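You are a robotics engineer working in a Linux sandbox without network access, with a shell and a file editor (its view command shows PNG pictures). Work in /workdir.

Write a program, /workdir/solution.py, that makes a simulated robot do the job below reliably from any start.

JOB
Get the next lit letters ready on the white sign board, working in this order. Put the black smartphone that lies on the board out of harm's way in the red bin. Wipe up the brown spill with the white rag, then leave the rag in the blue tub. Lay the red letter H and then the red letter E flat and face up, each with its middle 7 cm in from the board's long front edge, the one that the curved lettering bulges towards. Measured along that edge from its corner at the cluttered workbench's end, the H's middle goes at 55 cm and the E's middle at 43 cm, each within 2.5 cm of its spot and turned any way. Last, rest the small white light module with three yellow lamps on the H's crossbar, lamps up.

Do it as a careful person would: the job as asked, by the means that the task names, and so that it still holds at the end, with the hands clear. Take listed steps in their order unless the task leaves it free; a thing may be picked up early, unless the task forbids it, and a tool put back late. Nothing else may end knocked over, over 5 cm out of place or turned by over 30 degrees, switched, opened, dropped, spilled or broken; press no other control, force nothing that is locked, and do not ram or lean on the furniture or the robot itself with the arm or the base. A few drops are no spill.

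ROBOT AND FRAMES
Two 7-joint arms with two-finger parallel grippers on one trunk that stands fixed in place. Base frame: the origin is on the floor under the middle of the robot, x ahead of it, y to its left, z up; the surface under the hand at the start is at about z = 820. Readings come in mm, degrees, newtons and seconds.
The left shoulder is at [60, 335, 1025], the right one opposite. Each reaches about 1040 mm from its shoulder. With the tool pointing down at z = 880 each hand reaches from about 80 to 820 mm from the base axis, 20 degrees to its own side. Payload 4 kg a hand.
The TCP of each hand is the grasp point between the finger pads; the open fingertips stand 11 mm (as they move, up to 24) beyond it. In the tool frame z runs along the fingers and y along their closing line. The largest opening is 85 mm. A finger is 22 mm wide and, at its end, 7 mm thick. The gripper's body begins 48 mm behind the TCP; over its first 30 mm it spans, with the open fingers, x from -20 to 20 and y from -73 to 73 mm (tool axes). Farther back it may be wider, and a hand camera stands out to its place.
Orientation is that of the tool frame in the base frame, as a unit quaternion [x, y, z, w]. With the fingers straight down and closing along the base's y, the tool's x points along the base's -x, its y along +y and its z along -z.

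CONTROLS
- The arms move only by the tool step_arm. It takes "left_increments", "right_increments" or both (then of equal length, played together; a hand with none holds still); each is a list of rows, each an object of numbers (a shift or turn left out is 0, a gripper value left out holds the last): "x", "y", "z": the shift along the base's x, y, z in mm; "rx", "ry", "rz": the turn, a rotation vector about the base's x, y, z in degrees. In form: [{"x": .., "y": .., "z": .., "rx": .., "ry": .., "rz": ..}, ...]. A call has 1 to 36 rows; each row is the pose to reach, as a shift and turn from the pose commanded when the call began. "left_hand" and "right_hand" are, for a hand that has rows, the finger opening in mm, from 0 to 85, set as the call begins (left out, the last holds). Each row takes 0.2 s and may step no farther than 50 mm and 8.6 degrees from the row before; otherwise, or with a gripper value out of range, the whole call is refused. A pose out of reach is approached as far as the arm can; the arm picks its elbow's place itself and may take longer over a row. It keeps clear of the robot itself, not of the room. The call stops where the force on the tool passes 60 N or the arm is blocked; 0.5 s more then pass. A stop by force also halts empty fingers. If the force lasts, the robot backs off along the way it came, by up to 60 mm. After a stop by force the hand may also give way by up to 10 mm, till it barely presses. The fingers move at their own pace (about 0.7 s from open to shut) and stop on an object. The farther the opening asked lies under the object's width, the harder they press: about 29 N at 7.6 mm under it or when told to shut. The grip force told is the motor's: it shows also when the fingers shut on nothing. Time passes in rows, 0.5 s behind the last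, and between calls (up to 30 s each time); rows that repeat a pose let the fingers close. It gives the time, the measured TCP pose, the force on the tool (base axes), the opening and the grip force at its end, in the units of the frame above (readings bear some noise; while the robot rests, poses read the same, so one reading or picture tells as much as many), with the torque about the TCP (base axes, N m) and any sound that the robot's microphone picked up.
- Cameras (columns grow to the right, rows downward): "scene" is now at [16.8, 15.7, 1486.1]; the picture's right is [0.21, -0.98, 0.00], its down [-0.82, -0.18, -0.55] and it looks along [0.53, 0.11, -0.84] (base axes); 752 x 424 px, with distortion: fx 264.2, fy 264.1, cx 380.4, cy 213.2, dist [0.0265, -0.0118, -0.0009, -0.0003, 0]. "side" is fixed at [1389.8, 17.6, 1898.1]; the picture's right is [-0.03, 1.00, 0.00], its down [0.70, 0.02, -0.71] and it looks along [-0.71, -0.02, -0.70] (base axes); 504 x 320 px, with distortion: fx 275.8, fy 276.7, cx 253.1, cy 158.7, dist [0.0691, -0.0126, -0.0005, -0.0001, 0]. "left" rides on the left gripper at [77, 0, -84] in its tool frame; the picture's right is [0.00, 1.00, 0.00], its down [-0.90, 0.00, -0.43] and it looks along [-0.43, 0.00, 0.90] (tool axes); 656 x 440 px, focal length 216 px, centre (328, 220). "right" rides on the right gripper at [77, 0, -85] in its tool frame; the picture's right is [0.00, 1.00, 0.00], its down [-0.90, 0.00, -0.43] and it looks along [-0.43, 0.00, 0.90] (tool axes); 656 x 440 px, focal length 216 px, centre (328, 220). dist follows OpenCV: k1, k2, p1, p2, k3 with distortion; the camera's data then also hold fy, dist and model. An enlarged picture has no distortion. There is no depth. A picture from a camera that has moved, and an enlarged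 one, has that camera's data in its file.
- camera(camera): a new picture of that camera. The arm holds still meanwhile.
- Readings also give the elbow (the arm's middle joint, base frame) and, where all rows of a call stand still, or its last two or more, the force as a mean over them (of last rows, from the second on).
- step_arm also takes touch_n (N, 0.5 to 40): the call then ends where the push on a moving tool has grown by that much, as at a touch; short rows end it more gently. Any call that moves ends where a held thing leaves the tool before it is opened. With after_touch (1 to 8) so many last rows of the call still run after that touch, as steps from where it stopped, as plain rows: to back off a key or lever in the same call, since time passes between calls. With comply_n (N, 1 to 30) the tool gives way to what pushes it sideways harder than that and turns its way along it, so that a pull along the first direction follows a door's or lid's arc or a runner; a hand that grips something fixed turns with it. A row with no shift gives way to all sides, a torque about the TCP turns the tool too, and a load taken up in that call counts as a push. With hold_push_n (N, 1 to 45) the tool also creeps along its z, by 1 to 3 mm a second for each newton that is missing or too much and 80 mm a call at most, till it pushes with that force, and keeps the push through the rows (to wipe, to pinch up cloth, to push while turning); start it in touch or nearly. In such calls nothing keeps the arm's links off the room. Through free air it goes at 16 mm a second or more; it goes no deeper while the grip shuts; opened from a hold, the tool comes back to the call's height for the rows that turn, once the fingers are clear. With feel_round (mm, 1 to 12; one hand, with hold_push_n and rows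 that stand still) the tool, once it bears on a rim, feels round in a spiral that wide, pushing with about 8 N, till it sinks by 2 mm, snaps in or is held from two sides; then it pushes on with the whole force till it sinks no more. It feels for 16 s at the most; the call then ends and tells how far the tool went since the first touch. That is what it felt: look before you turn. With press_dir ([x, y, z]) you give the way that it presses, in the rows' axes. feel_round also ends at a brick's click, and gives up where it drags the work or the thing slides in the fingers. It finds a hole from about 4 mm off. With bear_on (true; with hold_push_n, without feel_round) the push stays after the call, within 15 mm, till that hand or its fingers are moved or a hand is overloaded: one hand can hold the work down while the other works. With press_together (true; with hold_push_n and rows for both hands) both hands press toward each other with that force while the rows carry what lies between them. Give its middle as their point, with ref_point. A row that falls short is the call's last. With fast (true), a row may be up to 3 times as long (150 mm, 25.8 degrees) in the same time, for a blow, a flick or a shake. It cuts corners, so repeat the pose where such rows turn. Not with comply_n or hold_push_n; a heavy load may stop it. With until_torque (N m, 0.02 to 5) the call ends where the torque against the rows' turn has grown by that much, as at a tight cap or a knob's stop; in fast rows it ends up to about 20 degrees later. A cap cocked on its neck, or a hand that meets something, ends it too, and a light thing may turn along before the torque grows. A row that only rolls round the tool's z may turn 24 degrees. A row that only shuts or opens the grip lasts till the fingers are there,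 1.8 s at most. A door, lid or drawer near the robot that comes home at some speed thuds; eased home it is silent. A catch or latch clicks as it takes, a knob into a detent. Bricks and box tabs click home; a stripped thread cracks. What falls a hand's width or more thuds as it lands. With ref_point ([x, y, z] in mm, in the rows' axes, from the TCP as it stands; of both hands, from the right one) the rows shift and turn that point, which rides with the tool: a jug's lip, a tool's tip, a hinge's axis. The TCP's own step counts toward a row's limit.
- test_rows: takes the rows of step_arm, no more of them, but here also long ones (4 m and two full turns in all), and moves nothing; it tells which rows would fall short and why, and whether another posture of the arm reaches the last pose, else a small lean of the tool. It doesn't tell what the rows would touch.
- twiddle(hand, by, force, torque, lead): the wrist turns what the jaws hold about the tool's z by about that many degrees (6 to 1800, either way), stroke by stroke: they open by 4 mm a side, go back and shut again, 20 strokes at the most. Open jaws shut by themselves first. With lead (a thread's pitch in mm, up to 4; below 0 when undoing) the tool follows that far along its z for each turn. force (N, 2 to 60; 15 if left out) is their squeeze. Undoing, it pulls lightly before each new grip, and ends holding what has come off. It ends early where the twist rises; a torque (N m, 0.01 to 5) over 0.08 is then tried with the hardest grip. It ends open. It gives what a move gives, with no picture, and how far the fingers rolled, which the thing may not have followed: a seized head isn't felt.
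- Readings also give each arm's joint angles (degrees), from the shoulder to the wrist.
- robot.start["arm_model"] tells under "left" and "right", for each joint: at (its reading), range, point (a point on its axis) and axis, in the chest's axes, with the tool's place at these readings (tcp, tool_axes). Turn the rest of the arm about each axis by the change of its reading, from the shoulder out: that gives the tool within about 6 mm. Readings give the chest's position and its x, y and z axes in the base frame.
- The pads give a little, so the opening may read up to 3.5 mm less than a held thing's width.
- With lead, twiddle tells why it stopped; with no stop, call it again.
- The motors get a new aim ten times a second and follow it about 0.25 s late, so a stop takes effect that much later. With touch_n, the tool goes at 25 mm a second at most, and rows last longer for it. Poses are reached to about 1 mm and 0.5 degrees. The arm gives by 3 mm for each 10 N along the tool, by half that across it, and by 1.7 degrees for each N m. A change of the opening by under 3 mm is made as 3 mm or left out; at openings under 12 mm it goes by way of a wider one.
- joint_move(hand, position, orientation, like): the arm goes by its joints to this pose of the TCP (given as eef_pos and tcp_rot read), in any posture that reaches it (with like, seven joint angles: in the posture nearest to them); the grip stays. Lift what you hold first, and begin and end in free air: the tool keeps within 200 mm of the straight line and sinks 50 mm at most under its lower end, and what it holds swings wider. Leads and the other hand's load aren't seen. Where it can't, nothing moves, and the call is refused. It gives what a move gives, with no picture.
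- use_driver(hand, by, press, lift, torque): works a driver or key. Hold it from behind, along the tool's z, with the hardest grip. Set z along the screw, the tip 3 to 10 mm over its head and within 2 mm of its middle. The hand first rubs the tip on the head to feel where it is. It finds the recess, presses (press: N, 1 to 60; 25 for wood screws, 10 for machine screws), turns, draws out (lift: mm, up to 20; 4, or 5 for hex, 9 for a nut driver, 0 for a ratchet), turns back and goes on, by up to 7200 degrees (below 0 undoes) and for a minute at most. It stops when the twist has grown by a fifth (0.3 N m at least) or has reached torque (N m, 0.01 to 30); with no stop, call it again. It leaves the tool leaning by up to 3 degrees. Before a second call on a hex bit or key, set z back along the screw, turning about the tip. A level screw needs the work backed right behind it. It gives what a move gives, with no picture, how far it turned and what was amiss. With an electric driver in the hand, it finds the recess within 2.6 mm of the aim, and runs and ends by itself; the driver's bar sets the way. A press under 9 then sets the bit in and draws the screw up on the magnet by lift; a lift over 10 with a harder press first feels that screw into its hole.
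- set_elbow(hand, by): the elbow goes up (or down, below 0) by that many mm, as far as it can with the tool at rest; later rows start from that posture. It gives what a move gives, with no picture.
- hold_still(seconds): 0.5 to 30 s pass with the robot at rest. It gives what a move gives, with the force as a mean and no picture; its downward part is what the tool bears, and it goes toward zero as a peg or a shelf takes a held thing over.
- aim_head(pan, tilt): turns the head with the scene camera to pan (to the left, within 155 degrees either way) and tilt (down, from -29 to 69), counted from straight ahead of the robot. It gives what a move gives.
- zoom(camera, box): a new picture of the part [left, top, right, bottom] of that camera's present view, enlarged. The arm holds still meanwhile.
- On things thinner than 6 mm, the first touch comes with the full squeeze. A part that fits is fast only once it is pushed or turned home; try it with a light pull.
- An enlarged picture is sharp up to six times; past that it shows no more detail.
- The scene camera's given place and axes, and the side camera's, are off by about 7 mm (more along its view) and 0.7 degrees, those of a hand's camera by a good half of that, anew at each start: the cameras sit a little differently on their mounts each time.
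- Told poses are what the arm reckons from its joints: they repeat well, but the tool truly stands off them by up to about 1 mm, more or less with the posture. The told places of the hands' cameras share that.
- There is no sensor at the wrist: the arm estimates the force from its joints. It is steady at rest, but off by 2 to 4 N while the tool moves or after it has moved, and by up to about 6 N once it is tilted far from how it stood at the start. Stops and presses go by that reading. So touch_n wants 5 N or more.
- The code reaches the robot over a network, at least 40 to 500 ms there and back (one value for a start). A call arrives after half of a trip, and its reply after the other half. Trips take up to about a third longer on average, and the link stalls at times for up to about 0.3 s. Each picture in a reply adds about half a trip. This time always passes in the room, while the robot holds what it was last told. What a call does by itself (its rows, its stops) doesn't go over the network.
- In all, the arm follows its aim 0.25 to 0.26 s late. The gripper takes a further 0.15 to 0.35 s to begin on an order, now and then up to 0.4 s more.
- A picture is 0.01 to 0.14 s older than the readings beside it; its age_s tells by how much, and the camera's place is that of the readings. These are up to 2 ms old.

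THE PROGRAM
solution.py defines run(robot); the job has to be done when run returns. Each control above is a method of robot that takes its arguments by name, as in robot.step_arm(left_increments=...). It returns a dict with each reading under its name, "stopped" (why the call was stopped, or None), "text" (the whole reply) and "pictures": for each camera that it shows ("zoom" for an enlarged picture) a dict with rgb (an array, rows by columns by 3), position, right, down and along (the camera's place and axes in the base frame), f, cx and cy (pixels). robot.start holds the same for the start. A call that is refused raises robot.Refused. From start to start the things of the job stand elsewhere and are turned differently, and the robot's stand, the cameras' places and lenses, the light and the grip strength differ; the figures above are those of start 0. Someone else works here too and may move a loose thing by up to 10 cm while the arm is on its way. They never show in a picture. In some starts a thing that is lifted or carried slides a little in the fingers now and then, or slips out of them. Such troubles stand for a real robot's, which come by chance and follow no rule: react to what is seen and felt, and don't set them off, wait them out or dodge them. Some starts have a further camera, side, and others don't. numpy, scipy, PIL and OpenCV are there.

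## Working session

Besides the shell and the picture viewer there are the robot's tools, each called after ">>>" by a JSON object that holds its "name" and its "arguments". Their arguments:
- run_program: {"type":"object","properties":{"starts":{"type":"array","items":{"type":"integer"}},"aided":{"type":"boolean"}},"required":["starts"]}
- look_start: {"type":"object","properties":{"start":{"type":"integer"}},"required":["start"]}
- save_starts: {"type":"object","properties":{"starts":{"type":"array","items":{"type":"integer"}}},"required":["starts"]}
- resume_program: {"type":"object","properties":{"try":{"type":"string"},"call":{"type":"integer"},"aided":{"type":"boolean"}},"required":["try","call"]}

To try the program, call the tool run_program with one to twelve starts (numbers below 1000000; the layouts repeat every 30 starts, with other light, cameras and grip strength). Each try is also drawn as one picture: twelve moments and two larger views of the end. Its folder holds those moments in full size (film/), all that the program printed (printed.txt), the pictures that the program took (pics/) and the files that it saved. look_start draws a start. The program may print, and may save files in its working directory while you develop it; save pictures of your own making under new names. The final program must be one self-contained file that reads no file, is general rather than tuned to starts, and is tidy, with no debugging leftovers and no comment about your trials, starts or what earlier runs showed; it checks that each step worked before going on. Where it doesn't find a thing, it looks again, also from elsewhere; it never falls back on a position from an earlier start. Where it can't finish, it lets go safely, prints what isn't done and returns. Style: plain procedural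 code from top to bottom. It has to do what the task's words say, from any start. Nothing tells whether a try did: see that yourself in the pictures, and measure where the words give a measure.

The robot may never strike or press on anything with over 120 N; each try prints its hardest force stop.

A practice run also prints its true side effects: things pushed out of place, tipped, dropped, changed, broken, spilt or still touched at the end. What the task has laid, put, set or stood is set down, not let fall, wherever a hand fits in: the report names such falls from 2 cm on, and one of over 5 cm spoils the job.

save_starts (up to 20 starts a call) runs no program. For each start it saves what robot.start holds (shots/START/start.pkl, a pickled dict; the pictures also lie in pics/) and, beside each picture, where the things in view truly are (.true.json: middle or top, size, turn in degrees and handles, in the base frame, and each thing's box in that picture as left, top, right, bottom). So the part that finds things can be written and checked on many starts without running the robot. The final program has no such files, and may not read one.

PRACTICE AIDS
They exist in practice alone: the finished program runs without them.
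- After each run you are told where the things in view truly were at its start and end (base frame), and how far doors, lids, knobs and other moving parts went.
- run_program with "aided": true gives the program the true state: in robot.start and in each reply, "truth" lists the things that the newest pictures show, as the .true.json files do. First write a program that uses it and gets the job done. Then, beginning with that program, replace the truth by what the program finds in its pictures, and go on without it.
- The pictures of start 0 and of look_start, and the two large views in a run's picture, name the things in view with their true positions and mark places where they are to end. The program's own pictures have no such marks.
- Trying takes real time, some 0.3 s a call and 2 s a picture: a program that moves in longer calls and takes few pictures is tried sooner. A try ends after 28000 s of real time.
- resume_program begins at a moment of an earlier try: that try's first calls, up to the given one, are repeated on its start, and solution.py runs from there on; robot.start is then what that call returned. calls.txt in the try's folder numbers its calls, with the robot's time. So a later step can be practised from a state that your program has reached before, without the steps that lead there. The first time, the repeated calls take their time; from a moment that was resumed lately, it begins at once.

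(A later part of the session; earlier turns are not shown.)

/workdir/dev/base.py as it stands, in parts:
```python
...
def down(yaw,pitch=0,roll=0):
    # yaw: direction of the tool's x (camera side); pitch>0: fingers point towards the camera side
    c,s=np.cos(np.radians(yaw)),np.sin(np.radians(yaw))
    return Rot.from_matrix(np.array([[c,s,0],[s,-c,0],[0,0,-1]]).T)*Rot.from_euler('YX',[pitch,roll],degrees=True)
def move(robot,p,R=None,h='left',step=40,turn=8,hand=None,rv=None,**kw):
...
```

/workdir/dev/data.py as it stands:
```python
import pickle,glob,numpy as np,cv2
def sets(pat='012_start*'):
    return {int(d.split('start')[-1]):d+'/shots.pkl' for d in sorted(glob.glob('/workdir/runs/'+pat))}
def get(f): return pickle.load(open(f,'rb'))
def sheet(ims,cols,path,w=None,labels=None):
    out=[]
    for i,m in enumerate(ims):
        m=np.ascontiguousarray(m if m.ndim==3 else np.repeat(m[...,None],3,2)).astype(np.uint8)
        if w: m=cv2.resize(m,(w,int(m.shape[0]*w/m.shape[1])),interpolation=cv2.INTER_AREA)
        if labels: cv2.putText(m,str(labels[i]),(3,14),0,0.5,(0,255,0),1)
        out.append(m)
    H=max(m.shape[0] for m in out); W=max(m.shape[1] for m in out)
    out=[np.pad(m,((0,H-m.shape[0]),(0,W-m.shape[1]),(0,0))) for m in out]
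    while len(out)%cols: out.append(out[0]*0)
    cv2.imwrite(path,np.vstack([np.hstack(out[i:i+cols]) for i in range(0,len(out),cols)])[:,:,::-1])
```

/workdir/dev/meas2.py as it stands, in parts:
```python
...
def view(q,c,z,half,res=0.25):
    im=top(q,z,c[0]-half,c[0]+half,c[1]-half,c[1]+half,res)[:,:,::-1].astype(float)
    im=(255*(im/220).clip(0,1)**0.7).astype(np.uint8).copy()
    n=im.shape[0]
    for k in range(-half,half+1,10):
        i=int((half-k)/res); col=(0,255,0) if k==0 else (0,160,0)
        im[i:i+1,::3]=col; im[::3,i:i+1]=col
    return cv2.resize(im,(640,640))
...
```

View /workdir/dev/m1.png

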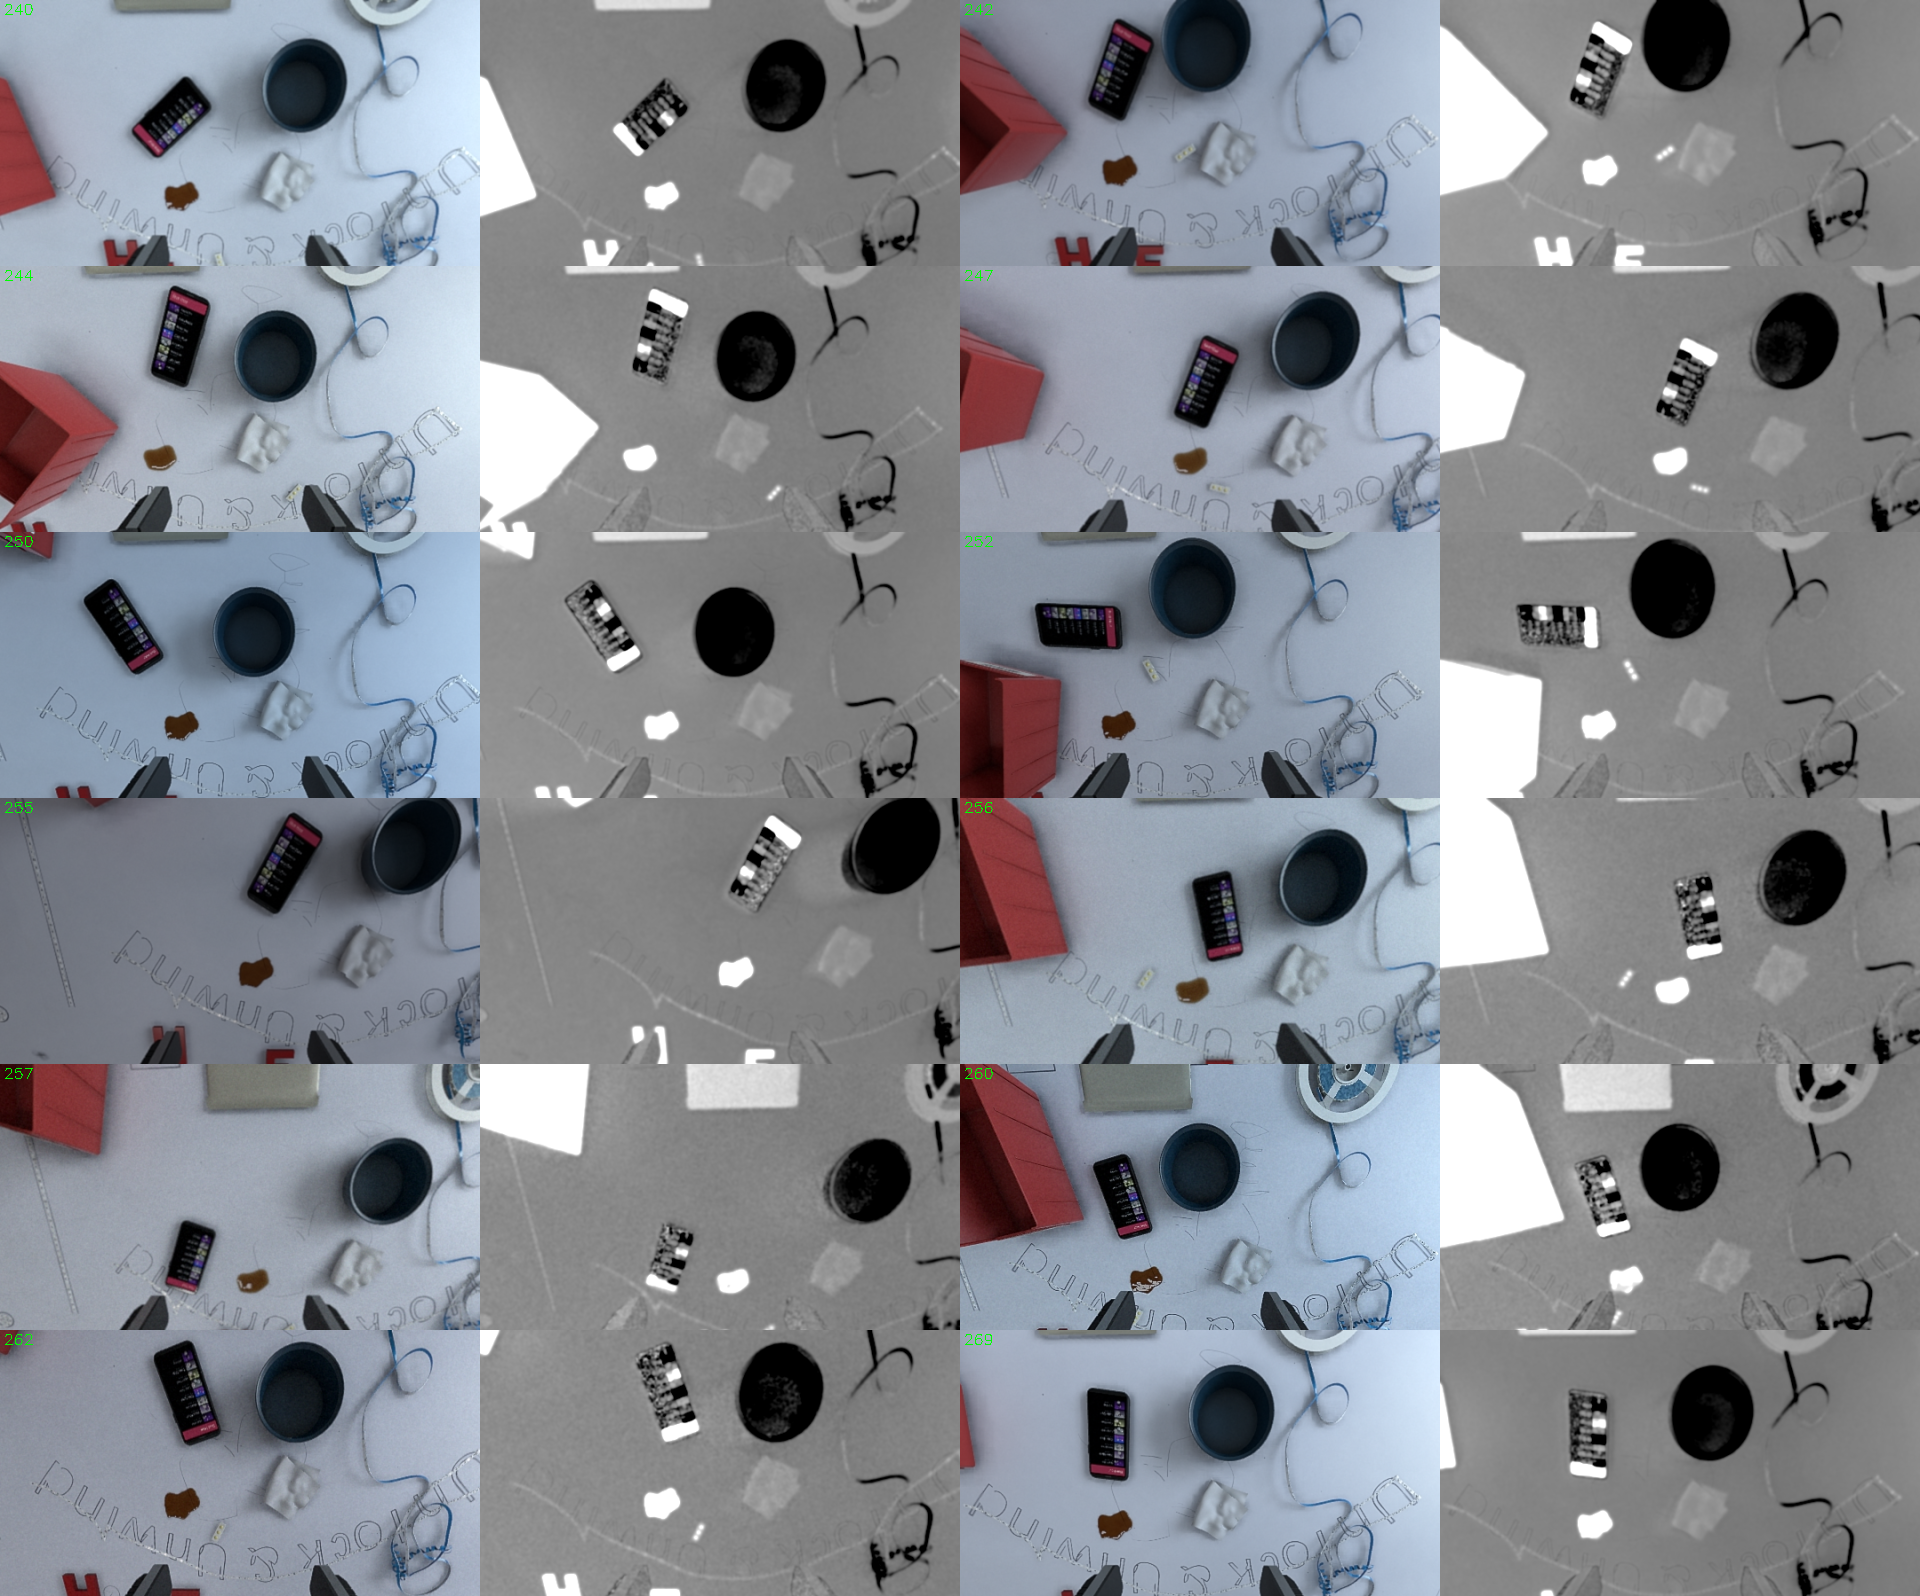

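```bash
cd /workdir/dev && cat > parts/a_head.py <<'E'
"""Tidy the sign board and lay out the letters H and E and the light module, with the left arm and its camera.

Lengths are in mm and angles in degrees, in the base frame.
A place is (x, y, yaw) on the board. A pose of the tool is (x, y, z, yaw, pitch, roll): yaw is the heading of the
camera's side of the hand, and with pitch and roll 0 the fingers point straight down.
"""
import cv2
import numpy as np
from scipy.optimize import least_squares
from scipy.spatial.transform import Rotation

BOARD_Z = 820.0
BOARD_SIZE = (1300.0, 780.0)

# Each thing is a set of upright blocks: middle x, y, half length, half width, corner radius, bottom, top.
# Its x axis runs along its long side; "foot" scales the outline at the board, "turns" is the period of its outline.
SHAPES = {
    "phone": dict(colour="black", turns=180, foot=1.0, blocks=[(0, 0, 77, 37, 11, 1, 9)]),
    "tub": dict(colour="blue", turns=10, foot=0.8, blocks=[(0, 0, 69, 69, 69, 0, 47)]),
    "bin": dict(colour="red", turns=360, foot=0.955, blocks=[
        (0, 0, 115, 74, 3, 0, 68), (0, 72, 115, 2, 0, 0, 125), (0, -72, 115, 2, 0, 0, 125),
        (-113, 0, 2, 74, 0, 0, 125), (113, 69, 2, 5, 0, 0, 125), (113, -69, 2, 5, 0, 0, 125)]),
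    "H": dict(colour="red", turns=180, foot=1.0, blocks=[
        (0, 25, 50, 10, 0, 0, 10), (0, -25, 50, 10, 0, 0, 10), (0, 0, 10, 35, 0, 0, 10)]),
    "E": dict(colour="red", turns=360, foot=1.0, blocks=[
        (0, 22, 50, 10.5, 0, 0, 10), (40, 0, 10, 32.5, 0, 0, 10), (-40, 0, 10, 32.5, 0, 0, 10),
        (0, 4.5, 10, 28, 0, 0, 10)]),
    "module": dict(colour="yellow", turns=180, foot=1.0, blocks=[(0, 0, 22, 7.5, 0, 0, 5)],
                   marks=[(x, 0, 4, 4, 4, 5, 6) for x in (-13, 0, 13)]),
    "rag": dict(colour="cloth", turns=10, foot=1.0, blocks=[(0, 0, 50, 50, 50, 0, 25)],
                marks=[(0, 0, 52, 52, 52, 5, 12)]),
}

world = {}


# ---------------------------------------------------------------- geometry

def unit(angle):
    return np.array([np.cos(np.radians(angle)), np.sin(np.radians(angle))])


def heading(vector):
    return np.degrees(np.arctan2(vector[1], vector[0]))


def wrap(angle, period=360):
    return (angle + period / 2) % period - period / 2


def turned(xy, angle):
    c, s = unit(angle)
    return np.asarray(xy, float) @ np.array([[c, s], [-s, c]])


def ramp(value, low, high):
    return np.clip((value - low) / (high - low), 0, 1)


def hull_points(name, block):
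    """Points round the bottom and the top of one block of a thing, in the thing's own axes."""
    x, y, half_x, half_y, radius, bottom, top = block
    angles = np.radians(np.arange(7.5, 360, 15) if radius > 3 else np.arange(45, 360, 90))
    out = np.stack([np.cos(angles), np.sin(angles)], 1)
    ring = (x, y) + np.sign(out) * (half_x - radius, half_y - radius) + radius * out
    scales = np.interp([bottom, top], [0, height_of(name)], [SHAPES[name]["foot"], 1])
    return np.vstack([np.c_[ring * s, np.full(len(ring), BOARD_Z + z)] for s, z in zip(scales, (bottom, top))])


def height_of(name):
    return max(block[6] for block in SHAPES[name]["blocks"])


def placed(points, place):
    return np.c_[turned(points[:, :2], place[2]) + place[:2], points[:, 2:]]


E
cat > parts/b_vision.py <<'E'
# ---------------------------------------------------------------- pictures

def prepare(picture, opening):
    """Split a hand camera picture into soft colour maps, judged against the white of the board."""
    rgb = picture["rgb"].astype(np.float32)
    rows = int(230 + 20 * opening / 85)
    clear = rgb[:rows].reshape(-1, 3)
    lightness = clear.min(1)
    white = np.median(clear[lightness > 0.6 * np.percentile(lightness, 90)], axis=0)
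    r, g, b = np.moveaxis(cv2.GaussianBlur(rgb, (0, 0), 0.8) / white.astype(np.float32) + 0.04, 2, 0)
    redness, warmth = np.log(r / g), np.log((r + g) / (2 * b))
    brown = ramp(np.log(g / b), 0.2, 0.35) * ramp(redness, 0.08, 0.16)
    red = ramp(redness, 0.2, 0.45) * (1 - brown)
    dim = ramp(g, 0.55, 0.35)
    blue = ramp(cv2.GaussianBlur(warmth, (0, 0), 1.5), -0.05, -0.12) * ramp(g, 0.7, 0.5)
    solid = np.maximum(dim, red)
    valid = np.zeros_like(g)
    valid[:rows] = 1
    grey = rgb.mean(2)
    paper = cv2.GaussianBlur(cv2.morphologyEx(g, cv2.MORPH_CLOSE, np.ones((7, 7))), (0, 0), 2)
    return dict(
        picture, valid=valid, solid=solid, red=red, brown=brown, blue=blue, warmth=warmth, light=g,
        black=solid * (1 - cv2.morphologyEx(blue, cv2.MORPH_OPEN, np.ones((7, 7)))),
        yellow=ramp(warmth, 0.1, 0.3) * ramp(redness, 0.2, 0.1) * (1 - solid),
        cloth=ramp(cv2.GaussianBlur(warmth * (1 - solid), (0, 0), 1.5), 0.02, 0.06) * (1 - solid),
        lines=grey / (paper * white.mean()))


def camera_of(picture, mount=None):
    """Place and axes (right, down, along as columns) of the camera, with the error of its mount taken out."""
    mount = world["mount"] if mount is None else mount
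    axes = np.array([picture["right"], picture["down"], picture["along"]], float).T
    return picture["position"] + axes @ mount[:3], axes @ Rotation.from_rotvec(mount[3:], degrees=True).as_matrix()


def project(picture, points):
    position, axes = camera_of(picture)
    seen = (points - position) @ axes
    pixels = picture["f"] * seen[..., :2] / np.maximum(seen[..., 2:], 1e-3) + (picture["cx"], picture["cy"]) - 0.5
    return np.clip(pixels, -1e4, 1e4)


def on_board(picture, pixels, mount=None):
    position, axes = camera_of(picture, mount)
    rays = np.c_[(pixels + 0.5 - (picture["cx"], picture["cy"])) / picture["f"], np.ones(len(pixels))] @ axes.T
    return (position + rays * (BOARD_Z - position[2]) / rays[:, 2:])[:, :2]


def grid_over(low, high, step):
    """Points of a map of the board whose columns run along x and whose rows run along y."""
    return np.stack(np.meshgrid(np.arange(low[0], high[0], step), np.arange(low[1], high[1], step)), -1)


def top_view(picture, layers, grid, height=0.0):
    """The named colour maps as seen from straight above, on the level of that height; 0 where nothing is seen."""
    points = np.dstack([grid, np.full(grid.shape[:2], BOARD_Z + height)])
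    pixels = project(picture, points).astype(np.float32)
    return [cv2.remap(picture[layer] * picture["valid"], pixels, None, cv2.INTER_LINEAR) for layer in layers]


def fused_view(pictures, layer, grid, height=0.0):
    """The mean of a colour map over several pictures, in which the nearer ones count more, and where it is known."""
    total, weights = 0, 0
    for picture in pictures:
        colour, valid = top_view(picture, (layer, "valid"), grid, height)
        position = camera_of(picture)[0]
        weight = (((grid - position[:2]) ** 2).sum(2) / 1e5 + (position[2] - BOARD_Z) ** 2 / 1e5) ** -2
        total, weights = total + weight * colour, weights + weight * valid
    return (total / np.maximum(weights, 1e-9)).astype(np.float32), weights > 0


def match_lettering(first, second, step, reach):
    """Pairs of grid indices at which two top views show the same bit of lettering."""
    (image_a, mask_a), (image_b, mask_b) = first, second
    corners = cv2.goodFeaturesToTrack(image_a, 60, 0.05, 14, mask=mask_a & mask_b, blockSize=15)
    half, search = 16, int(reach / step)
    wide = half + search
    pairs = []
    for u, v in [] if corners is None else corners[:, 0].astype(int):
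        if min(u, v) < wide or v + wide >= image_a.shape[0] or u + wide >= image_a.shape[1]:
            continue
        score = cv2.matchTemplate(image_b[v - wide:v + wide + 1, u - wide:u + wide + 1],
                                  image_a[v - half:v + half + 1, u - half:u + half + 1], cv2.TM_CCOEFF_NORMED)
        _, best, _, (c, r) = cv2.minMaxLoc(score)
        if best > 0.7 and 0 < min(c, r) and max(c, r) < 2 * search:
            before, after = np.array([score[r, c - 1], score[r - 1, c]]), np.array([score[r, c + 1], score[r + 1, c]])
            fine = 0.5 * (before - after) / (before + after - 2 * best - 1e-9)
            pairs.append([(u, v), np.array([u + c, v + r]) - search + fine])
    return np.array(pairs, float).reshape(-1, 2, 2)


def calibrate(pictures):
    """Find how the camera truly sits on the hand: the lettering must lie at the same place in all pictures."""
    step, low = 1.25, np.array([100.0, -300.0])
    grid = grid_over(low, (1000, 1000), step)
    world["mount"] = np.zeros(6)
    for reach in (20, 5):
        views = []
        for picture in pictures:
            paper = cv2.morphologyEx(1 - picture["solid"], cv2.MORPH_CLOSE, np.ones((5, 5))) > 0.5
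            flat = cv2.erode((paper & (np.abs(cv2.blur(picture["warmth"], (7, 7))) < 0.05)).astype(np.float32), None)
            ink, usable = top_view(dict(picture, ink=picture["lines"] - 1, flat=flat), ("ink", "flat"), grid)
            position = camera_of(picture)[0]
            usable = (usable > 0.9) & (np.linalg.norm(grid - position[:2], axis=2) < 1.2 * (position[2] - BOARD_Z))
            ink = (ink - cv2.GaussianBlur(ink, (0, 0), 4)) * usable
            views.append((cv2.GaussianBlur(ink, (0, 0), 1.2), cv2.erode(usable.astype(np.uint8), np.ones((25, 25)))))
        matches = []
        for i, first in enumerate(pictures):
            for j, second in enumerate(pictures[:i]):
                pairs = low + step * match_lettering(views[i], views[j], step, reach)
                level = np.full(len(pairs), BOARD_Z)
                matches.append((first, project(first, np.c_[pairs[:, 0], level]),
                                second, project(second, np.c_[pairs[:, 1], level])))

        def misfit(mount):
            gaps = [(on_board(a, at_a, mount) - on_board(b, at_b, mount)).ravel() for a, at_a, b, at_b in matches]
            return np.concatenate(gaps + [mount / (10, 10, 16, 1.2, 1.2, 1.2)])

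        result = least_squares(misfit, world["mount"], loss="soft_l1" if reach > 5 else "cauchy", f_scale=0.5)
        world["mount"] = result.x
    return len(result.fun) > 60 and np.median(np.abs(result.fun)) < 1.0


def straight_line(points):
    """A point and the direction of the line on which most of the points lie, and how many these are."""
    count = len(points)
    best = np.zeros(count, bool)
    for i in range(0, count - count // 4, 3):
        across = turned(points[i + count // 4] - points[i], 90)
        near = np.abs((points - points[i]) @ across) < 2.5 * np.linalg.norm(across)
        best = near if near.sum() > best.sum() else best
    if best.sum() < 2:
        return np.zeros(2), np.zeros(2), 0
    middle = points[best].mean(0)
    return middle, np.linalg.svd(points[best] - middle, full_matrices=False)[2][0], best.sum()


def find_board(pictures):
    """The corner of the board at the workbench's end and the heading of its front edge from there, or None."""
    grid = grid_over((20, -650), (500, 700), 1.5)
    light, known = fused_view(pictures, "light", grid)
    white = cv2.morphologyEx((light > 0.6).astype(np.uint8), cv2.MORPH_OPEN, np.ones((9, 9)))
    _, labels, stats, _ = cv2.connectedComponentsWithStats(white)
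    if len(stats) < 2:
        return None
    board = labels == 1 + np.argmax(stats[1:, cv2.CC_STAT_AREA])
    rows, columns = np.nonzero(board.any(1))[0], board.argmax(1)
    rows = rows[known[rows, np.maximum(columns[rows] - 5, 0)]]
    front, along, on_front = straight_line(grid[rows, columns[rows]])
    columns, rows = np.nonzero(board.any(0))[0], board.argmax(0)
    columns = columns[known[np.maximum(rows[columns] - 5, 0), columns]]
    along = along * np.sign(along[1])
    side = grid[rows[columns], columns] - front
    depth = side @ turned(along, -90)
    side = side[(depth > 12) & (depth < 90)] @ along
    if on_front < 200 or len(side) < 20:
        return None
    return np.array([*(front + along * np.median(side)), heading(along)])


def board_point(along, inward):
    corner = world["board"]
    return corner[:2] + turned((along, -inward), corner[2])


def within_board(xy, margin=0.0):
    corner = world["board"]
    along, outward = np.moveaxis(turned(xy - corner[:2], -corner[2]), -1, 0)
    return (along > margin) & (along < BOARD_SIZE[0]) & (-outward > margin) & (-outward < BOARD_SIZE[1] - margin)


# ---------------------------------------------------------------- finding things

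def looks_of(name):
    return [hull_points(name, block) for block in SHAPES[name].get("marks", SHAPES[name]["blocks"])]


def draw(outlines, low, step, shape):
    image = np.zeros(shape, np.uint8)
    for outline in outlines:
        corners = cv2.convexHull(np.round((outline - low) / step * 16).astype(np.int32))
        cv2.fillConvexPoly(image, corners, 255, cv2.LINE_AA, 4)
    return image.astype(np.float32) / 255


def shadows(parts, place, eye):
    """The outlines on the board's level that a thing's parts hide from the eye."""
    points = [placed(part, place) - eye for part in parts]
    return [eye[:2] + p[:, :2] * (BOARD_Z - eye[2]) / np.minimum(p[:, 2:], -20) for p in points]


def ring_round(image, width):
    """A band round a drawn shape, with a thin gap that allows for blur."""
    distance = cv2.distanceTransform((image < 0.5).astype(np.uint8), cv2.DIST_L2, 3)
    return ((distance > 0.3 * width) & (distance <= 1.3 * width)).astype(np.float32)


def rough_places(name, pictures, low, high):
    """The few places in that region at which the thing's outline best fits its colour."""
    parts = looks_of(name)
    size = np.abs(np.vstack(parts)[:, :2]).max()
    step = max(size / 15, 1.5)
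    grid = grid_over(low, high, step)
    colour, _ = fused_view(pictures, SHAPES[name]["colour"], grid, parts[0][-1, 2] - BOARD_Z)
    half = int(1.6 * size / step)
    best, best_yaw = np.full(colour.shape, -1.0), np.zeros(colour.shape)
    for yaw in range(0, SHAPES[name]["turns"], 10):
        inside = draw([turned(part[:, :2], yaw) for part in parts], -half * step, step, (2 * half + 1,) * 2)
        ring = ring_round(inside, 2.5)
        score = cv2.filter2D(colour, -1, inside / inside.sum() - ring / ring.sum(), borderType=cv2.BORDER_CONSTANT)
        best_yaw[score > best] = yaw
        best = np.maximum(best, score)
    best[~within_board(grid, -10)] = -1
    places = []
    while len(places) < 3 and best.max() > 0.15:
        peak = np.unravel_index(best.argmax(), best.shape)
        places.append(np.array([*grid[peak], best_yaw[peak]]))
        best[np.linalg.norm(grid - grid[peak], axis=2) < size] = -1
    return places


def fit_place(name, pictures, place):
    """Shift and turn a thing till its outline covers its colour in the pictures; gives the place and its merit."""
    parts = looks_of(name)
    size = np.abs(np.vstack(parts)[:, :2]).max()
    views = []
    for picture in pictures:
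        eye = camera_of(picture)[0]
        outline = np.vstack(shadows(parts, place, eye))
        low, high = outline.min(0) - 0.6 * size, outline.max(0) + 0.6 * size
        step = (high - low).max() / 200
        layers = (SHAPES[name]["colour"], "solid", "valid")
        colour, solid, valid = top_view(picture, layers, grid_over(low, high, step))
        inside = draw(shadows(parts, place, eye), low, step, valid.shape)
        seen = (inside * valid).sum() / inside.sum()
        if seen > 0.5:
            gain = cv2.GaussianBlur(colour - (valid - np.maximum(solid, colour)), (0, 0), 1.5)
            weight = seen ** 4 / np.linalg.norm(eye - [*place[:2], BOARD_Z]) ** 2
            views.append((weight, eye, low, step, gain / inside.sum(), colour, valid))
    views = sorted(views, key=lambda view: -view[0])[:3]
    if not views:
        return place, 0.0

    def cover(at):
        return sum(weight * (draw(shadows(parts, at, eye), low, step, gain.shape) * gain).sum()
                   for weight, eye, low, step, gain, _, _ in views)

    moves = np.vstack([np.eye(3), -np.eye(3)]) * (1, 1, 60 / size if SHAPES[name]["turns"] > 10 else 0)
    best, stride = cover(place), size / 12
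    while stride > 0.15:
        trials = [place + stride * move for move in moves if move.any()]
        scores = [cover(trial) for trial in trials]
        if max(scores) > best:
            best, place = max(scores), trials[np.argmax(scores)]
        else:
            stride /= 2
    merits = []
    for _, eye, low, step, _, colour, valid in views:
        inside = draw(shadows(parts, place, eye), low, step, valid.shape)
        ring = ring_round(inside, size / 7 / step)
        merits.append(sum(sign * (area * colour).sum() / max((area * valid).sum(), 1)
                          for sign, area in ((1, inside), (-1, ring))))
    return place, np.average(merits, weights=[view[0] for view in views])


def find(name, pictures, near=None, within=140.0):
    """The place of a thing in these pictures (anywhere on the board, or near a point), or None."""
    low, high = ((50, -300), (1150, 1150)) if near is None else (near[:2] - within, near[:2] + within)
    guesses = rough_places(name, pictures, low, high)
    if SHAPES[name]["turns"] == 360:
        guesses += [guess + (0, 0, 180) for guess in guesses]
    fits = [fit_place(name, pictures, guess) for guess in guesses]
    place, merit = max(fits, key=lambda fit: fit[1], default=(None, 0))
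    world["merits"] = sorted([round(float(f[1]), 2) for f in fits])[::-1]  #DEV
    return place if merit > LEAST_MERIT[name] else None

LEAST_MERIT = dict.fromkeys(SHAPES, 0.2)

E
cat > tv.py <<'E'
import sys,time
from data import *
exec(open('parts/a_head.py').read()+open('parts/b_vision.py').read())
TN={'phone':('black smartphone',90,180),'tub':('blue plastic tub',0,1),'bin':('parts bin',-90,360),'H':('red letter h',90,180),'E':('red letter e',90,360),'module':('light module',0,180),'rag':('white rag',0,1)}
def err(name,pl,th):
    if pl is None: return 'NONE'
    t=th[TN[name][0]]; d=pl[:2]-t['centre'][:2]
    return '%5.1f %5.1f %5.1f'%(d[0],d[1],wrap(pl[2]-t.get('yaw',0)-TN[name][1],TN[name][2]))
if __name__=='__main__':
  S=sets(); names=sys.argv[1].split(',')
  for n in S:
    P=[prepare(p,p['opening']) for p in get(S[n])]
    th={t['name']:t for p in P[:6] for t in p['truth']}
    t=time.time(); ok=calibrate(P[:6]); t1=time.time()-t
    b=world['board']=find_board(P[:6])
    if 'board' in names: print(n,ok,np.round(world['mount'],2),'%.1fs'%t1,'board',np.round(b-[*th['sign board']['top'][:2],0],1))
    for name in names:
        if name=='board': continue
        t=time.time(); pl=find(name,P[:6]); t1=time.time()-t; m=world['merits']
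        q=[p for p in P if p['tag']==TN[name][0]][0]; th2={**th,**{t['name']:t for t in q['truth']}}
        t=time.time(); pl2=find(name,[q],near=np.array(th[TN[name][0]]['centre'],float)); t2=time.time()-t
        print(n,name,err(name,pl,th),m[:3],'%.1fs'%t1,'| hover',err(name,pl2,th2),world['merits'][:3],'%.1fs'%t2)
E
python3 tv.py board
```

```text
240 True [ 0.03 -0.33 -0.62  0.58  0.32 -0.08] 1.3s board [-411.9 -621.4   89.9]
242 True [-3.95  1.92 -2.75  0.15 -0.1   0.1 ] 1.2s board [-413. -619.   90.]
244 True [ 0.68  6.32 -4.26  0.11  0.1   0.44] 1.2s board [-412.9 -619.1   90.1]
247 True [-1.19  0.53  8.99  0.41  0.06  0.22] 1.2s board [-411.  -617.5   90. ]
250 True [ 1.12  0.99 -3.13 -0.39  0.18  0.08] 1.1s board [-412.5 -617.8   90. ]
252 True [ 3.02  6.43 -2.79  0.24 -0.35  0.43] 1.2s board [-410.6 -620.6   90.1]
255 True [-3.93 -4.   -8.64 -0.21 -0.08  0.17] 1.1s board [-413.  -616.2   90. ]
256 True [-4.16  3.45  6.71 -0.03  0.03  0.25] 1.2s board [-412.  -617.6   90.1]
257 True [ 1.61 -2.11 -0.39 -0.13 -0.11  0.15] 1.2s board [-410.2 -621.6   90.1]
260 True [ 0.37  0.17 -9.23  0.26 -0.13 -0.16] 1.2s board [-412.1 -618.5   90. ]
262 True [-1.46 -2.71  2.62  0.19 -0.27 -0.27] 1.1s board [-412.9 -617.8   90.1]
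269 True [ 3.51 -3.28  1.69 -0.09  0.37 -0.22] 1.1s board [-411.2 -617.6   90.1]
```

```bash
cd /workdir/dev && cat > t2.py <<'E'
from tv import *
S=sets(); ims=[]
for n in (240,255):
    P=[prepare(p,p['opening']) for p in get(S[n])[:6]]; calibrate(P)
    th={t['name']:t for p in P[:6] for t in p['truth']}; c=np.array(th['sign board']['top'][:2])
    g=grid_over(c+(-450,-700),c+(-100,-50),0.8)
    q=P[5]; im=np.dstack([top_view(dict(q,a=q['rgb'][...,i].astype(np.float32),valid=np.ones((440,656),np.float32)),['a'],g)[0] for i in range(3)]).astype(np.uint8).copy()
    for pt in [(-410,-610),(-340,-60),(-340,-180)]:
        cv2.drawMarker(im,tuple(np.round((np.array(pt)-(-450,-700))/0.8).astype(int)),(255,0,0),cv2.MARKER_CROSS,14)
    ims.append(im)
sheet(ims,2,'m1.png')
E
python3 t2.py; python3 tv.py phone,tub,bin | sort -k2,2 -s
```

```text
240 bin   0.9  -1.6   0.3 [0.99, 0.98, 0.98] 0.4s | hover   1.4  -1.4   0.0 [0.99, 0.98, 0.97] 0.2s
242 bin -31.8  13.8  80.6 [0.65, 0.57, 0.56] 0.6s | hover   1.7   2.9   0.2 [0.99, 0.91, 0.56] 0.2s
244 bin  38.3   6.1 -77.8 [0.64, 0.59, 0.51] 0.4s | hover   8.5   8.1 -61.2 [0.41, 0.41, 0.36] 0.2s
247 bin   1.8   3.0   0.6 [0.97, 0.96, 0.8] 0.5s | hover   0.6   2.6   0.2 [0.98, 0.9, 0.89] 0.2s
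250 bin  29.6   9.7  76.2 [0.63, 0.62, 0.6] 0.2s | hover  -1.6  -2.6  -0.6 [0.99, 0.99, 0.99] 0.3s
252 bin   1.0  -0.3   0.0 [0.98, 0.98, 0.96] 0.5s | hover  -0.1  -0.7   0.6 [0.97, 0.9, 0.73] 0.2s
255 bin  -1.7   1.7  -0.2 [0.97, 0.96, 0.96] 0.4s | hover  -0.6   0.6   0.4 [0.98, 0.97, 0.92] 0.2s
256 bin  -2.1  -0.9   0.1 [0.99, 0.98, 0.87] 0.6s | hover  -1.3   1.1   0.7 [0.98, 0.98, 0.96] 0.2s
257 bin  10.9   9.6 -67.1 [0.61, 0.6, 0.6] 0.6s | hover   0.6  -2.5  -0.1 [0.98, 0.91, 0.52] 0.2s
260 bin  29.7   5.2 -179.2 [0.83, 0.8, 0.56] 0.8s | hover   0.0  -2.1  -0.0 [0.99, 0.99, 0.55] 0.2s
262 bin  -2.3   1.9  -0.6 [0.99, 0.98, 0.98] 0.4s | hover   0.3   1.8  -0.6 [0.99, 0.78, 0.75] 0.2s
269 bin   0.1   5.7  -0.0 [0.99, 0.97, 0.96] 0.3s | hover  -0.4   1.1  -0.3 [0.99, 0.98, 0.97] 0.2s
240 phone   1.8  -1.8  -0.5 [0.61, 0.42, 0.4] 0.2s | hover   1.2   1.0  -1.0 [0.63, 0.62, 0.0] 0.0s
242 phone   0.8   0.3  -1.5 [0.71, 0.42, 0.16] 0.2s | hover  -0.4   1.2  -0.9 [0.73, 0.73, 0.0] 0.0s
244 phone  -2.9   0.3   0.4 [0.72, 0.48, 0.04] 0.2s | hover  -3.8   0.9   0.8 [0.71, 0.71, 0.0] 0.0s
247 phone  -0.3   1.0  -0.1 [0.67, 0.3, 0.13] 0.2s | hover  -0.8   1.6  -0.2 [0.68, 0.68, 0.21] 0.0s
250 phone  -1.9  -1.6  -0.2 [0.71, 0.39, 0.05] 0.2s | hover  -2.1  -1.8  -0.5 [0.75, 0.74, 0.0] 0.0s
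252 phone  -0.7   0.7   0.7 [0.72, 0.31, 0.08] 0.2s | hover  -0.6  -1.8   0.2 [0.73, 0.38, 0.0] 0.0s
255 phone  -2.6   1.0  -0.5 [0.74, 0.14, 0.11] 0.2s | hover  -2.1   1.6  -0.3 [0.75, 0.75, 0.0] 0.0s
256 phone  -1.7   1.6  -0.1 [0.71, 0.09, 0.06] 0.2s | hover  -2.7   1.6  -0.1 [0.72, 0.68, 0.0] 0.0s
257 phone  -0.9  -1.8   1.2 [0.71, 0.4, 0.35] 0.2s | hover  -0.6  -0.8   0.0 [0.72, 0.72, 0.0] 0.0s
260 phone  -0.1  -1.9   0.6 [0.73, 0.1, 0.02] 0.2s | hover  -1.2  -2.0  -0.3 [0.76, 0.07, 0.0] 0.0s
262 phone  -2.8   0.4   0.6 [0.73, 0.11, 0.06] 0.2s | hover  -2.1   0.4   0.8 [0.76, 0.73, 0.0] 0.0s
269 phone  -1.2   1.9  -0.1 [0.69, 0.37, 0.11] 0.2s | hover  -1.6   1.6   0.1 [0.71, 0.71, 0.0] 0.0s
240 tub   1.7  -1.5   0.0 [0.97, 0.24] 0.1s | hover   1.2  -0.3   0.0 [0.98] 0.0s
242 tub   0.5   0.9   0.0 [0.97, 0.11] 0.1s | hover   0.5  -0.6   0.0 [0.98] 0.0s
244 tub  -2.7   0.4   0.0 [0.97, 0.16] 0.1s | hover  -1.8   1.0   0.0 [0.96] 0.0s
247 tub  -0.3   2.2   0.0 [0.94, 0.19] 0.1s | hover   0.8   1.9   0.0 [0.98] 0.0s
250 tub  -1.7  -1.4   0.0 [0.98, 0.15] 0.1s | hover  -1.2  -1.4   0.0 [0.98] 0.0s
252 tub  -0.0   1.1   0.0 [0.97, 0.16] 0.1s | hover  -0.4  -0.2   0.0 [0.97] 0.0s
255 tub  -3.0   1.1   0.0 [0.95, 0.94] 0.1s | hover  -0.4   1.0   0.0 [0.97] 0.0s
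256 tub  -1.7   2.4   0.0 [0.94, 0.16] 0.1s | hover  -0.9   2.3   0.0 [0.97] 0.0s
257 tub   1.3  -0.6   0.0 [0.91, 0.11] 0.1s | hover   0.5  -1.9   0.0 [0.98] 0.0s
260 tub  -0.8  -2.0   0.0 [0.98] 0.1s | hover   0.7  -1.4   0.0 [0.93, 0.93] 0.0s
262 tub  -2.6   0.8   0.0 [0.97] 0.1s | hover  -0.9  -0.2   0.0 [0.98] 0.0s
269 tub  -0.6   1.1   0.0 [0.98, 0.98, 0.19] 0.1s | hover  -0.6   1.6   0.0 [0.98] 0.0s
```

View /workdir/dev/m1.png

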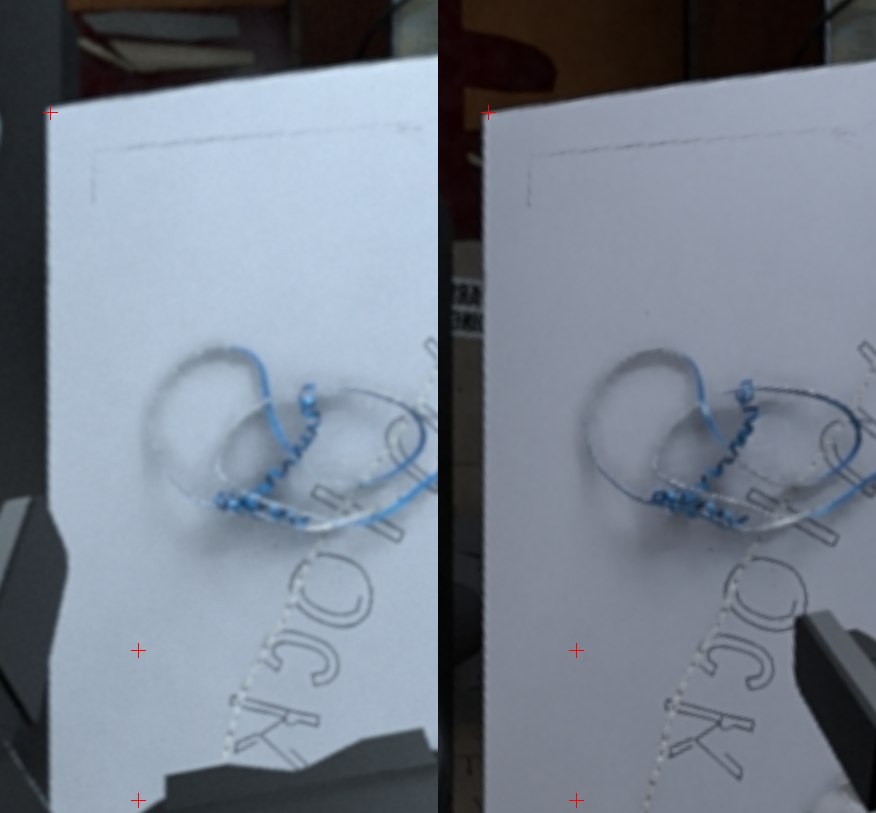

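```bash
cd /workdir/dev && python3 - <<'E'
s=open('parts/b_vision.py').read()
old=s[s.index("    along = along * np.sign(along[1])\n"):s.index("def board_point")]
new='''    along = along * np.sign(along[1])
    side = grid[rows[columns], columns]
    depth = (side - front) @ turned(along, -90)
    end, inward, on_end = straight_line(side[(depth > 8) & (depth < 150)])
    if on_front < 200 or on_end < 40 or abs(inward @ along) > 0.5:
        return None
    run = np.linalg.solve(np.c_[along, inward], end - front)[0]
    return np.array([*(front + run * along), heading(along)])


'''
s=s.replace(old,new)
old=s[s.index("    guesses = rough_places(name"):s.index('    world["merits"]')]
new='''    spins = range(0, 360, 45 if name == "bin" else 180) if SHAPES[name]["turns"] == 360 else [0]
    fits = [fit_place(name, pictures, guess + (0, 0, spin))
            for guess in rough_places(name, pictures, low, high) for spin in spins]
    if not fits:
        world["merits"] = []  #DEV
        return None
    place, merit = fit_place(name, pictures, max(fits, key=lambda fit: fit[1])[0])
'''
s=s.replace(old,new)
s=s.replace('''world["merits"] = sorted([round(float(f[1]), 2) for f in fits])[::-1]  #DEV''','''world["merits"] = [round(float(merit), 2)] + sorted([round(float(f[1]), 2) for f in fits if np.linalg.norm(f[0][:2] - place[:2]) > 30])[::-1][:1] + sorted([round(float(f[1]), 2) for f in fits if np.linalg.norm(f[0][:2] - place[:2]) <= 30 and abs(wrap(f[0][2] - place[2])) > 30])[::-1][:1]  #DEV''')
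open('parts/b_vision.py','w').write(s)
E
python3 tv.py board,bin,H,E,module,rag | sort -k2,2 -s
```

```text
240 E   2.3   0.5   0.0 [0.87, 0.46, 0.52] 0.5s | hover  -0.1  -0.0   0.3 [0.87, 0.5, 0.53] 0.1s
242 E   0.2   2.0   0.3 [0.91, 0.58, 0.5] 0.5s | hover  -1.0   1.8   0.0 [0.9, 0.45, 0.55] 0.2s
244 E  -1.6   0.6   0.6 [0.87, 0.6, 0.55] 0.5s | hover  -2.6   0.5   0.3 [0.87, 0.55, 0.56] 0.1s
247 E   0.3   0.2   0.6 [0.87, 0.43, 0.54] 0.5s | hover  -0.3   0.3   0.0 [0.89, 0.24, 0.64] 0.2s
250 E  -0.8  -0.9   0.0 [0.9, 0.5, 0.54] 0.5s | hover  -0.8  -1.3   0.3 [0.88, 0.25, 0.54] 0.1s
252 E  -1.0  -0.9   0.9 [0.84, 0.64, 0.49] 0.5s | hover  -2.1  -0.7   0.6 [0.87, 0.55, 0.55] 0.1s
255 E  -0.8   1.7   0.0 [0.91, 0.63, 0.55] 0.5s | hover  -1.6   1.8   0.3 [0.93, 0.49, 0.64] 0.2s
256 E  -1.4   1.0  -0.3 [0.83, 0.49, 0.52] 0.5s | hover  -1.8   0.8   0.3 [0.92, 0.47, 0.6] 0.2s
257 E   0.7  -1.4  -0.3 [0.91, 0.48, 0.57] 0.6s | hover  -0.3  -1.0   0.0 [0.94, 0.69, 0.53] 0.1s
260 E   0.6  -0.4  -0.3 [0.91, 0.45, 0.57] 0.5s | hover  -0.6  -1.0   0.0 [0.87, 0.67, 0.55] 0.1s
262 E  -2.8   0.8   0.3 [0.91, 0.47, 0.51] 0.6s | hover  -1.8   1.3   0.3 [0.9, 0.67] 0.2s
269 E  -1.5   1.1   0.3 [0.84, 0.61, 0.51] 0.5s | hover  -1.3   0.3   0.3 [0.91, 0.55, 0.55] 0.1s
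240 H   2.5  -0.4   0.3 [0.85, 0.49] 0.3s | hover  -0.3  -1.0   0.0 [0.83, 0.29] 0.0s
242 H   0.7   2.2  -0.3 [0.85, 0.53] 0.3s | hover  -0.8   1.6   0.0 [0.9, 0.55] 0.1s
244 H  -1.6  -0.1  -0.3 [0.91, 0.49] 0.3s | hover  -2.3   0.5   0.3 [0.79, 0.55] 0.1s
247 H   1.0   0.6   0.3 [0.79, 0.44] 0.3s | hover  -0.6   1.3   0.0 [0.86, 0.51] 0.1s
250 H   0.1  -1.7  -0.3 [0.82, 0.51] 0.3s | hover  -0.6  -1.5   0.0 [0.83, 0.55] 0.1s
252 H   0.0  -0.3   0.3 [0.87, 0.51] 0.3s | hover  -2.1  -0.5   0.3 [0.81, 0.51] 0.1s
255 H  -0.3   0.4   0.0 [0.9, 0.52] 0.3s | hover  -1.0   0.5   0.0 [0.91, 0.51] 0.1s
256 H  -1.0   1.2   0.3 [0.83, 0.45] 0.3s | hover  -2.1   1.6   0.3 [0.83, 0.55] 0.1s
257 H   1.0  -1.8   0.3 [0.82, 0.51] 0.3s | hover   0.2  -1.5   0.3 [0.91, 0.52] 0.1s
260 H   0.8  -1.4  -0.3 [0.77, 0.51] 0.3s | hover  -0.6  -1.2   0.0 [0.83, 0.54] 0.1s
262 H  -1.3   0.6   0.0 [0.83, 0.52] 0.3s | hover  -1.3   0.5   0.0 [0.88, 0.52] 0.1s
269 H  -0.4   1.8   0.3 [0.84, 0.48] 0.3s | hover  -1.0   1.3   0.0 [0.91, 0.48] 0.1s
240 True [ 0.03 -0.33 -0.62  0.58  0.32 -0.08] 1.2s board [-411.9 -613.7   89.9]
242 True [-3.95  1.92 -2.75  0.15 -0.1   0.1 ] 1.1s board [-413.  -611.7   90. ]
244 True [ 0.68  6.32 -4.26  0.11  0.1   0.44] 1.1s board [-412.9 -610.9   90.1]
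247 True [-1.19  0.53  8.99  0.41  0.06  0.22] 1.1s board [-411.  -610.2   90. ]
250 True [ 1.12  0.99 -3.13 -0.39  0.18  0.08] 1.0s board [-412.5 -609.8   90. ]
252 True [ 3.02  6.43 -2.79  0.24 -0.35  0.43] 1.0s board [-410.6 -612.6   90.1]
255 True [-3.93 -4.   -8.64 -0.21 -0.08  0.17] 1.1s board [-413.  -609.1   90. ]
256 True [-4.16  3.45  6.71 -0.03  0.03  0.25] 1.1s board [-412.1 -609.9   90.1]
257 True [ 1.61 -2.11 -0.39 -0.13 -0.11  0.15] 1.1s board [-410.2 -613.3   90.1]
260 True [ 0.37  0.17 -9.23  0.26 -0.13 -0.16] 1.0s board [-412.1 -611.1   90. ]
262 True [-1.46 -2.71  2.62  0.19 -0.27 -0.27] 1.1s board [-412.9 -610.4   90.1]
269 True [ 3.51 -3.28  1.69 -0.09  0.37 -0.22] 1.1s board [-411.3 -609.5   90.1]
240 bin -18.3  -5.5 178.8 [0.84, 0.56, 0.99] 1.5s | hover   2.3  -1.4  -0.3 [0.98, 0.9, 0.97] 0.8s
242 bin   2.9   4.2   0.6 [0.97, 0.82, 0.95] 2.7s | hover -24.5 -19.1 -179.7 [0.92, 0.99, 0.57] 0.9s
244 bin  -2.6   0.3   0.1 [0.96, 0.64, 0.9] 1.5s | hover  -3.4   0.0   0.5 [0.98, 0.41, 0.88] 0.6s
247 bin   1.7   3.3   0.6 [0.97, 0.89, 0.97] 1.9s | hover   0.6   2.6   0.2 [0.98, 0.95, 0.93] 0.8s
250 bin  -2.4  -3.8  -1.4 [0.94, 0.64, 0.68] 0.7s | hover  -1.6  -2.9  -0.6 [0.99, 0.82, 0.97] 0.9s
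252 bin   1.0   1.6   0.5 [0.96, 0.87, 0.99] 1.9s | hover   0.2  -0.9   0.5 [0.98, 0.73, 0.95] 0.8s
255 bin  -2.9   1.7  -0.5 [0.96, 0.89, 0.92] 1.4s | hover  -0.7   0.3   0.2 [0.98, 0.5, 0.97] 0.9s
256 bin  -1.8   0.9   0.1 [0.97, 0.52, 0.98] 1.9s | hover  -1.0   1.4   0.4 [0.98, 0.95, 0.96] 0.9s
257 bin   1.0  -1.8  -0.1 [0.96, 0.04, 0.79] 1.9s | hover  -0.3  -2.2   0.1 [0.98, 0.91, 0.78] 0.6s
260 bin  -0.8  -2.3   0.3 [0.97, 0.83, 0.8] 2.9s | hover  -0.3  -2.4   0.1 [0.99, 0.83] 0.6s
262 bin  -2.0   1.9  -0.6 [0.98, 0.9, 0.83] 1.4s | hover   0.3   1.5  -0.6 [0.99, 0.82, 0.98] 0.6s
269 bin  -0.2   3.9  -0.3 [0.96, 0.91, 0.97] 1.4s | hover  -0.4   2.6  -0.3 [0.98, 0.92, 0.97] 1.0s
240 module   2.3  -0.9  -0.5 [0.39, 0.07] 1.0s | hover   0.1  -1.5   0.1 [0.78, 0.26] 0.1s
242 module   0.7   0.3   0.0 [0.39, 0.31] 1.0s | hover  -0.3   0.8   0.0 [0.8, 0.27] 0.1s
244 module  -1.5   0.2   0.5 [0.61, 0.06, 0.2] 1.0s | hover  -1.5   0.5   0.5 [0.82, 0.28] 0.1s
247 module   0.8   1.0   0.8 [0.53, 0.2, 0.18] 0.9s | hover   1.0   0.1   0.1 [0.78, 0.27] 0.1s
250 module  -0.2  -1.4   0.6 [0.57, 0.22] 0.9s | hover  -3.1   4.1   0.1 [0.85] 0.1s
252 module   0.0   0.9  -0.1 [0.51, 0.16] 1.0s | hover  -0.9  -0.7  -0.1 [0.81, 0.27] 0.1s
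255 module  -0.3   1.0  -0.2 [0.63, 0.25] 1.0s | hover  -0.5   1.0  -0.2 [0.82, 0.28] 0.1s
256 module  -1.3   1.3   0.5 [0.38, 0.21] 0.9s | hover  -0.9   1.7   0.5 [0.8, 0.27] 0.1s
257 module   1.4  -2.5   0.9 [0.57, 0.23, 0.19] 1.0s | hover   1.4  -2.6   0.2 [0.81, 0.27] 0.1s
260 module   0.5  -1.5  -0.5 [0.49, 0.12] 1.0s | hover   0.3  -1.5  -0.5 [0.84, 0.59] 0.2s
262 module  -1.5   0.1  -0.5 [0.49, 0.23] 1.0s | hover  -0.3   0.2  -0.5 [0.82, 0.79] 0.1s
269 module  -0.4   1.2  -0.4 [0.64, 0.08, 0.21] 0.9s | hover  -0.3   1.4  -0.4 [0.82, 0.28] 0.1s
240 rag NONE [0.09, 0.13] 0.1s | hover   2.5   2.0   0.0 [0.25] 0.0s
242 rag NONE [0.13, 0.07] 0.1s | hover   0.9   6.8   0.0 [0.24] 0.0s
244 rag 419.9 -587.0   0.0 [0.29, 0.13] 0.1s | hover NONE [0.17] 0.0s
247 rag NONE [0.13, 0.12] 0.1s | hover   1.9   2.3   0.0 [0.28] 0.0s
250 rag NONE [0.14, 0.0] 0.1s | hover NONE [] 0.0s
252 rag NONE [0.0, 0.1] 0.2s | hover   0.9   1.8   0.0 [0.21] 0.0s
255 rag 343.2 252.5   0.0 [0.21, 0.15] 0.1s | hover   0.4   6.2   0.0 [0.34] 0.0s
256 rag NONE [0.15, 0.09] 0.1s | hover   1.5   3.9   0.0 [0.2] 0.0s
257 rag NONE [0.13, 0.18] 0.2s | hover   1.7   0.2   0.0 [0.28] 0.0s
260 rag 345.8 171.1   0.0 [0.25, 0.15] 0.2s | hover   1.5   5.4   0.0 [0.21] 0.0s
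262 rag NONE [0.08, 0.1] 0.1s | hover NONE [0.18] 0.0s
269 rag 422.4 -613.3   0.0 [0.23, 0.32] 0.1s | hover   0.9   4.9   0.0 [0.21] 0.0s
```

```bash
cd /workdir/dev && cat > t2.py <<'E'
from tv import *
S=sets(); ims=[]
for n in (240,250,255,262):
    P=[prepare(p,p['opening']) for p in get(S[n])]; calibrate(P[:6])
    g=grid_over((150,-300),(1100,900),2.5)
    ims.append(np.clip(128+1500*fused_view(P[:6],'warmth',g,10)[0],0,255).transpose()[::-1,::-1])
    ims.append(np.clip(128+1500*P[7]['warmth'],0,255)[:300,100:580])
    ims.append(255*P[8]['black'][:300,100:580])
    ims.append(255*P[9]['red'][:300,100:580])
sheet(ims,4,'m1.png')
E
python3 t2.py
```

```text
(no output)
```

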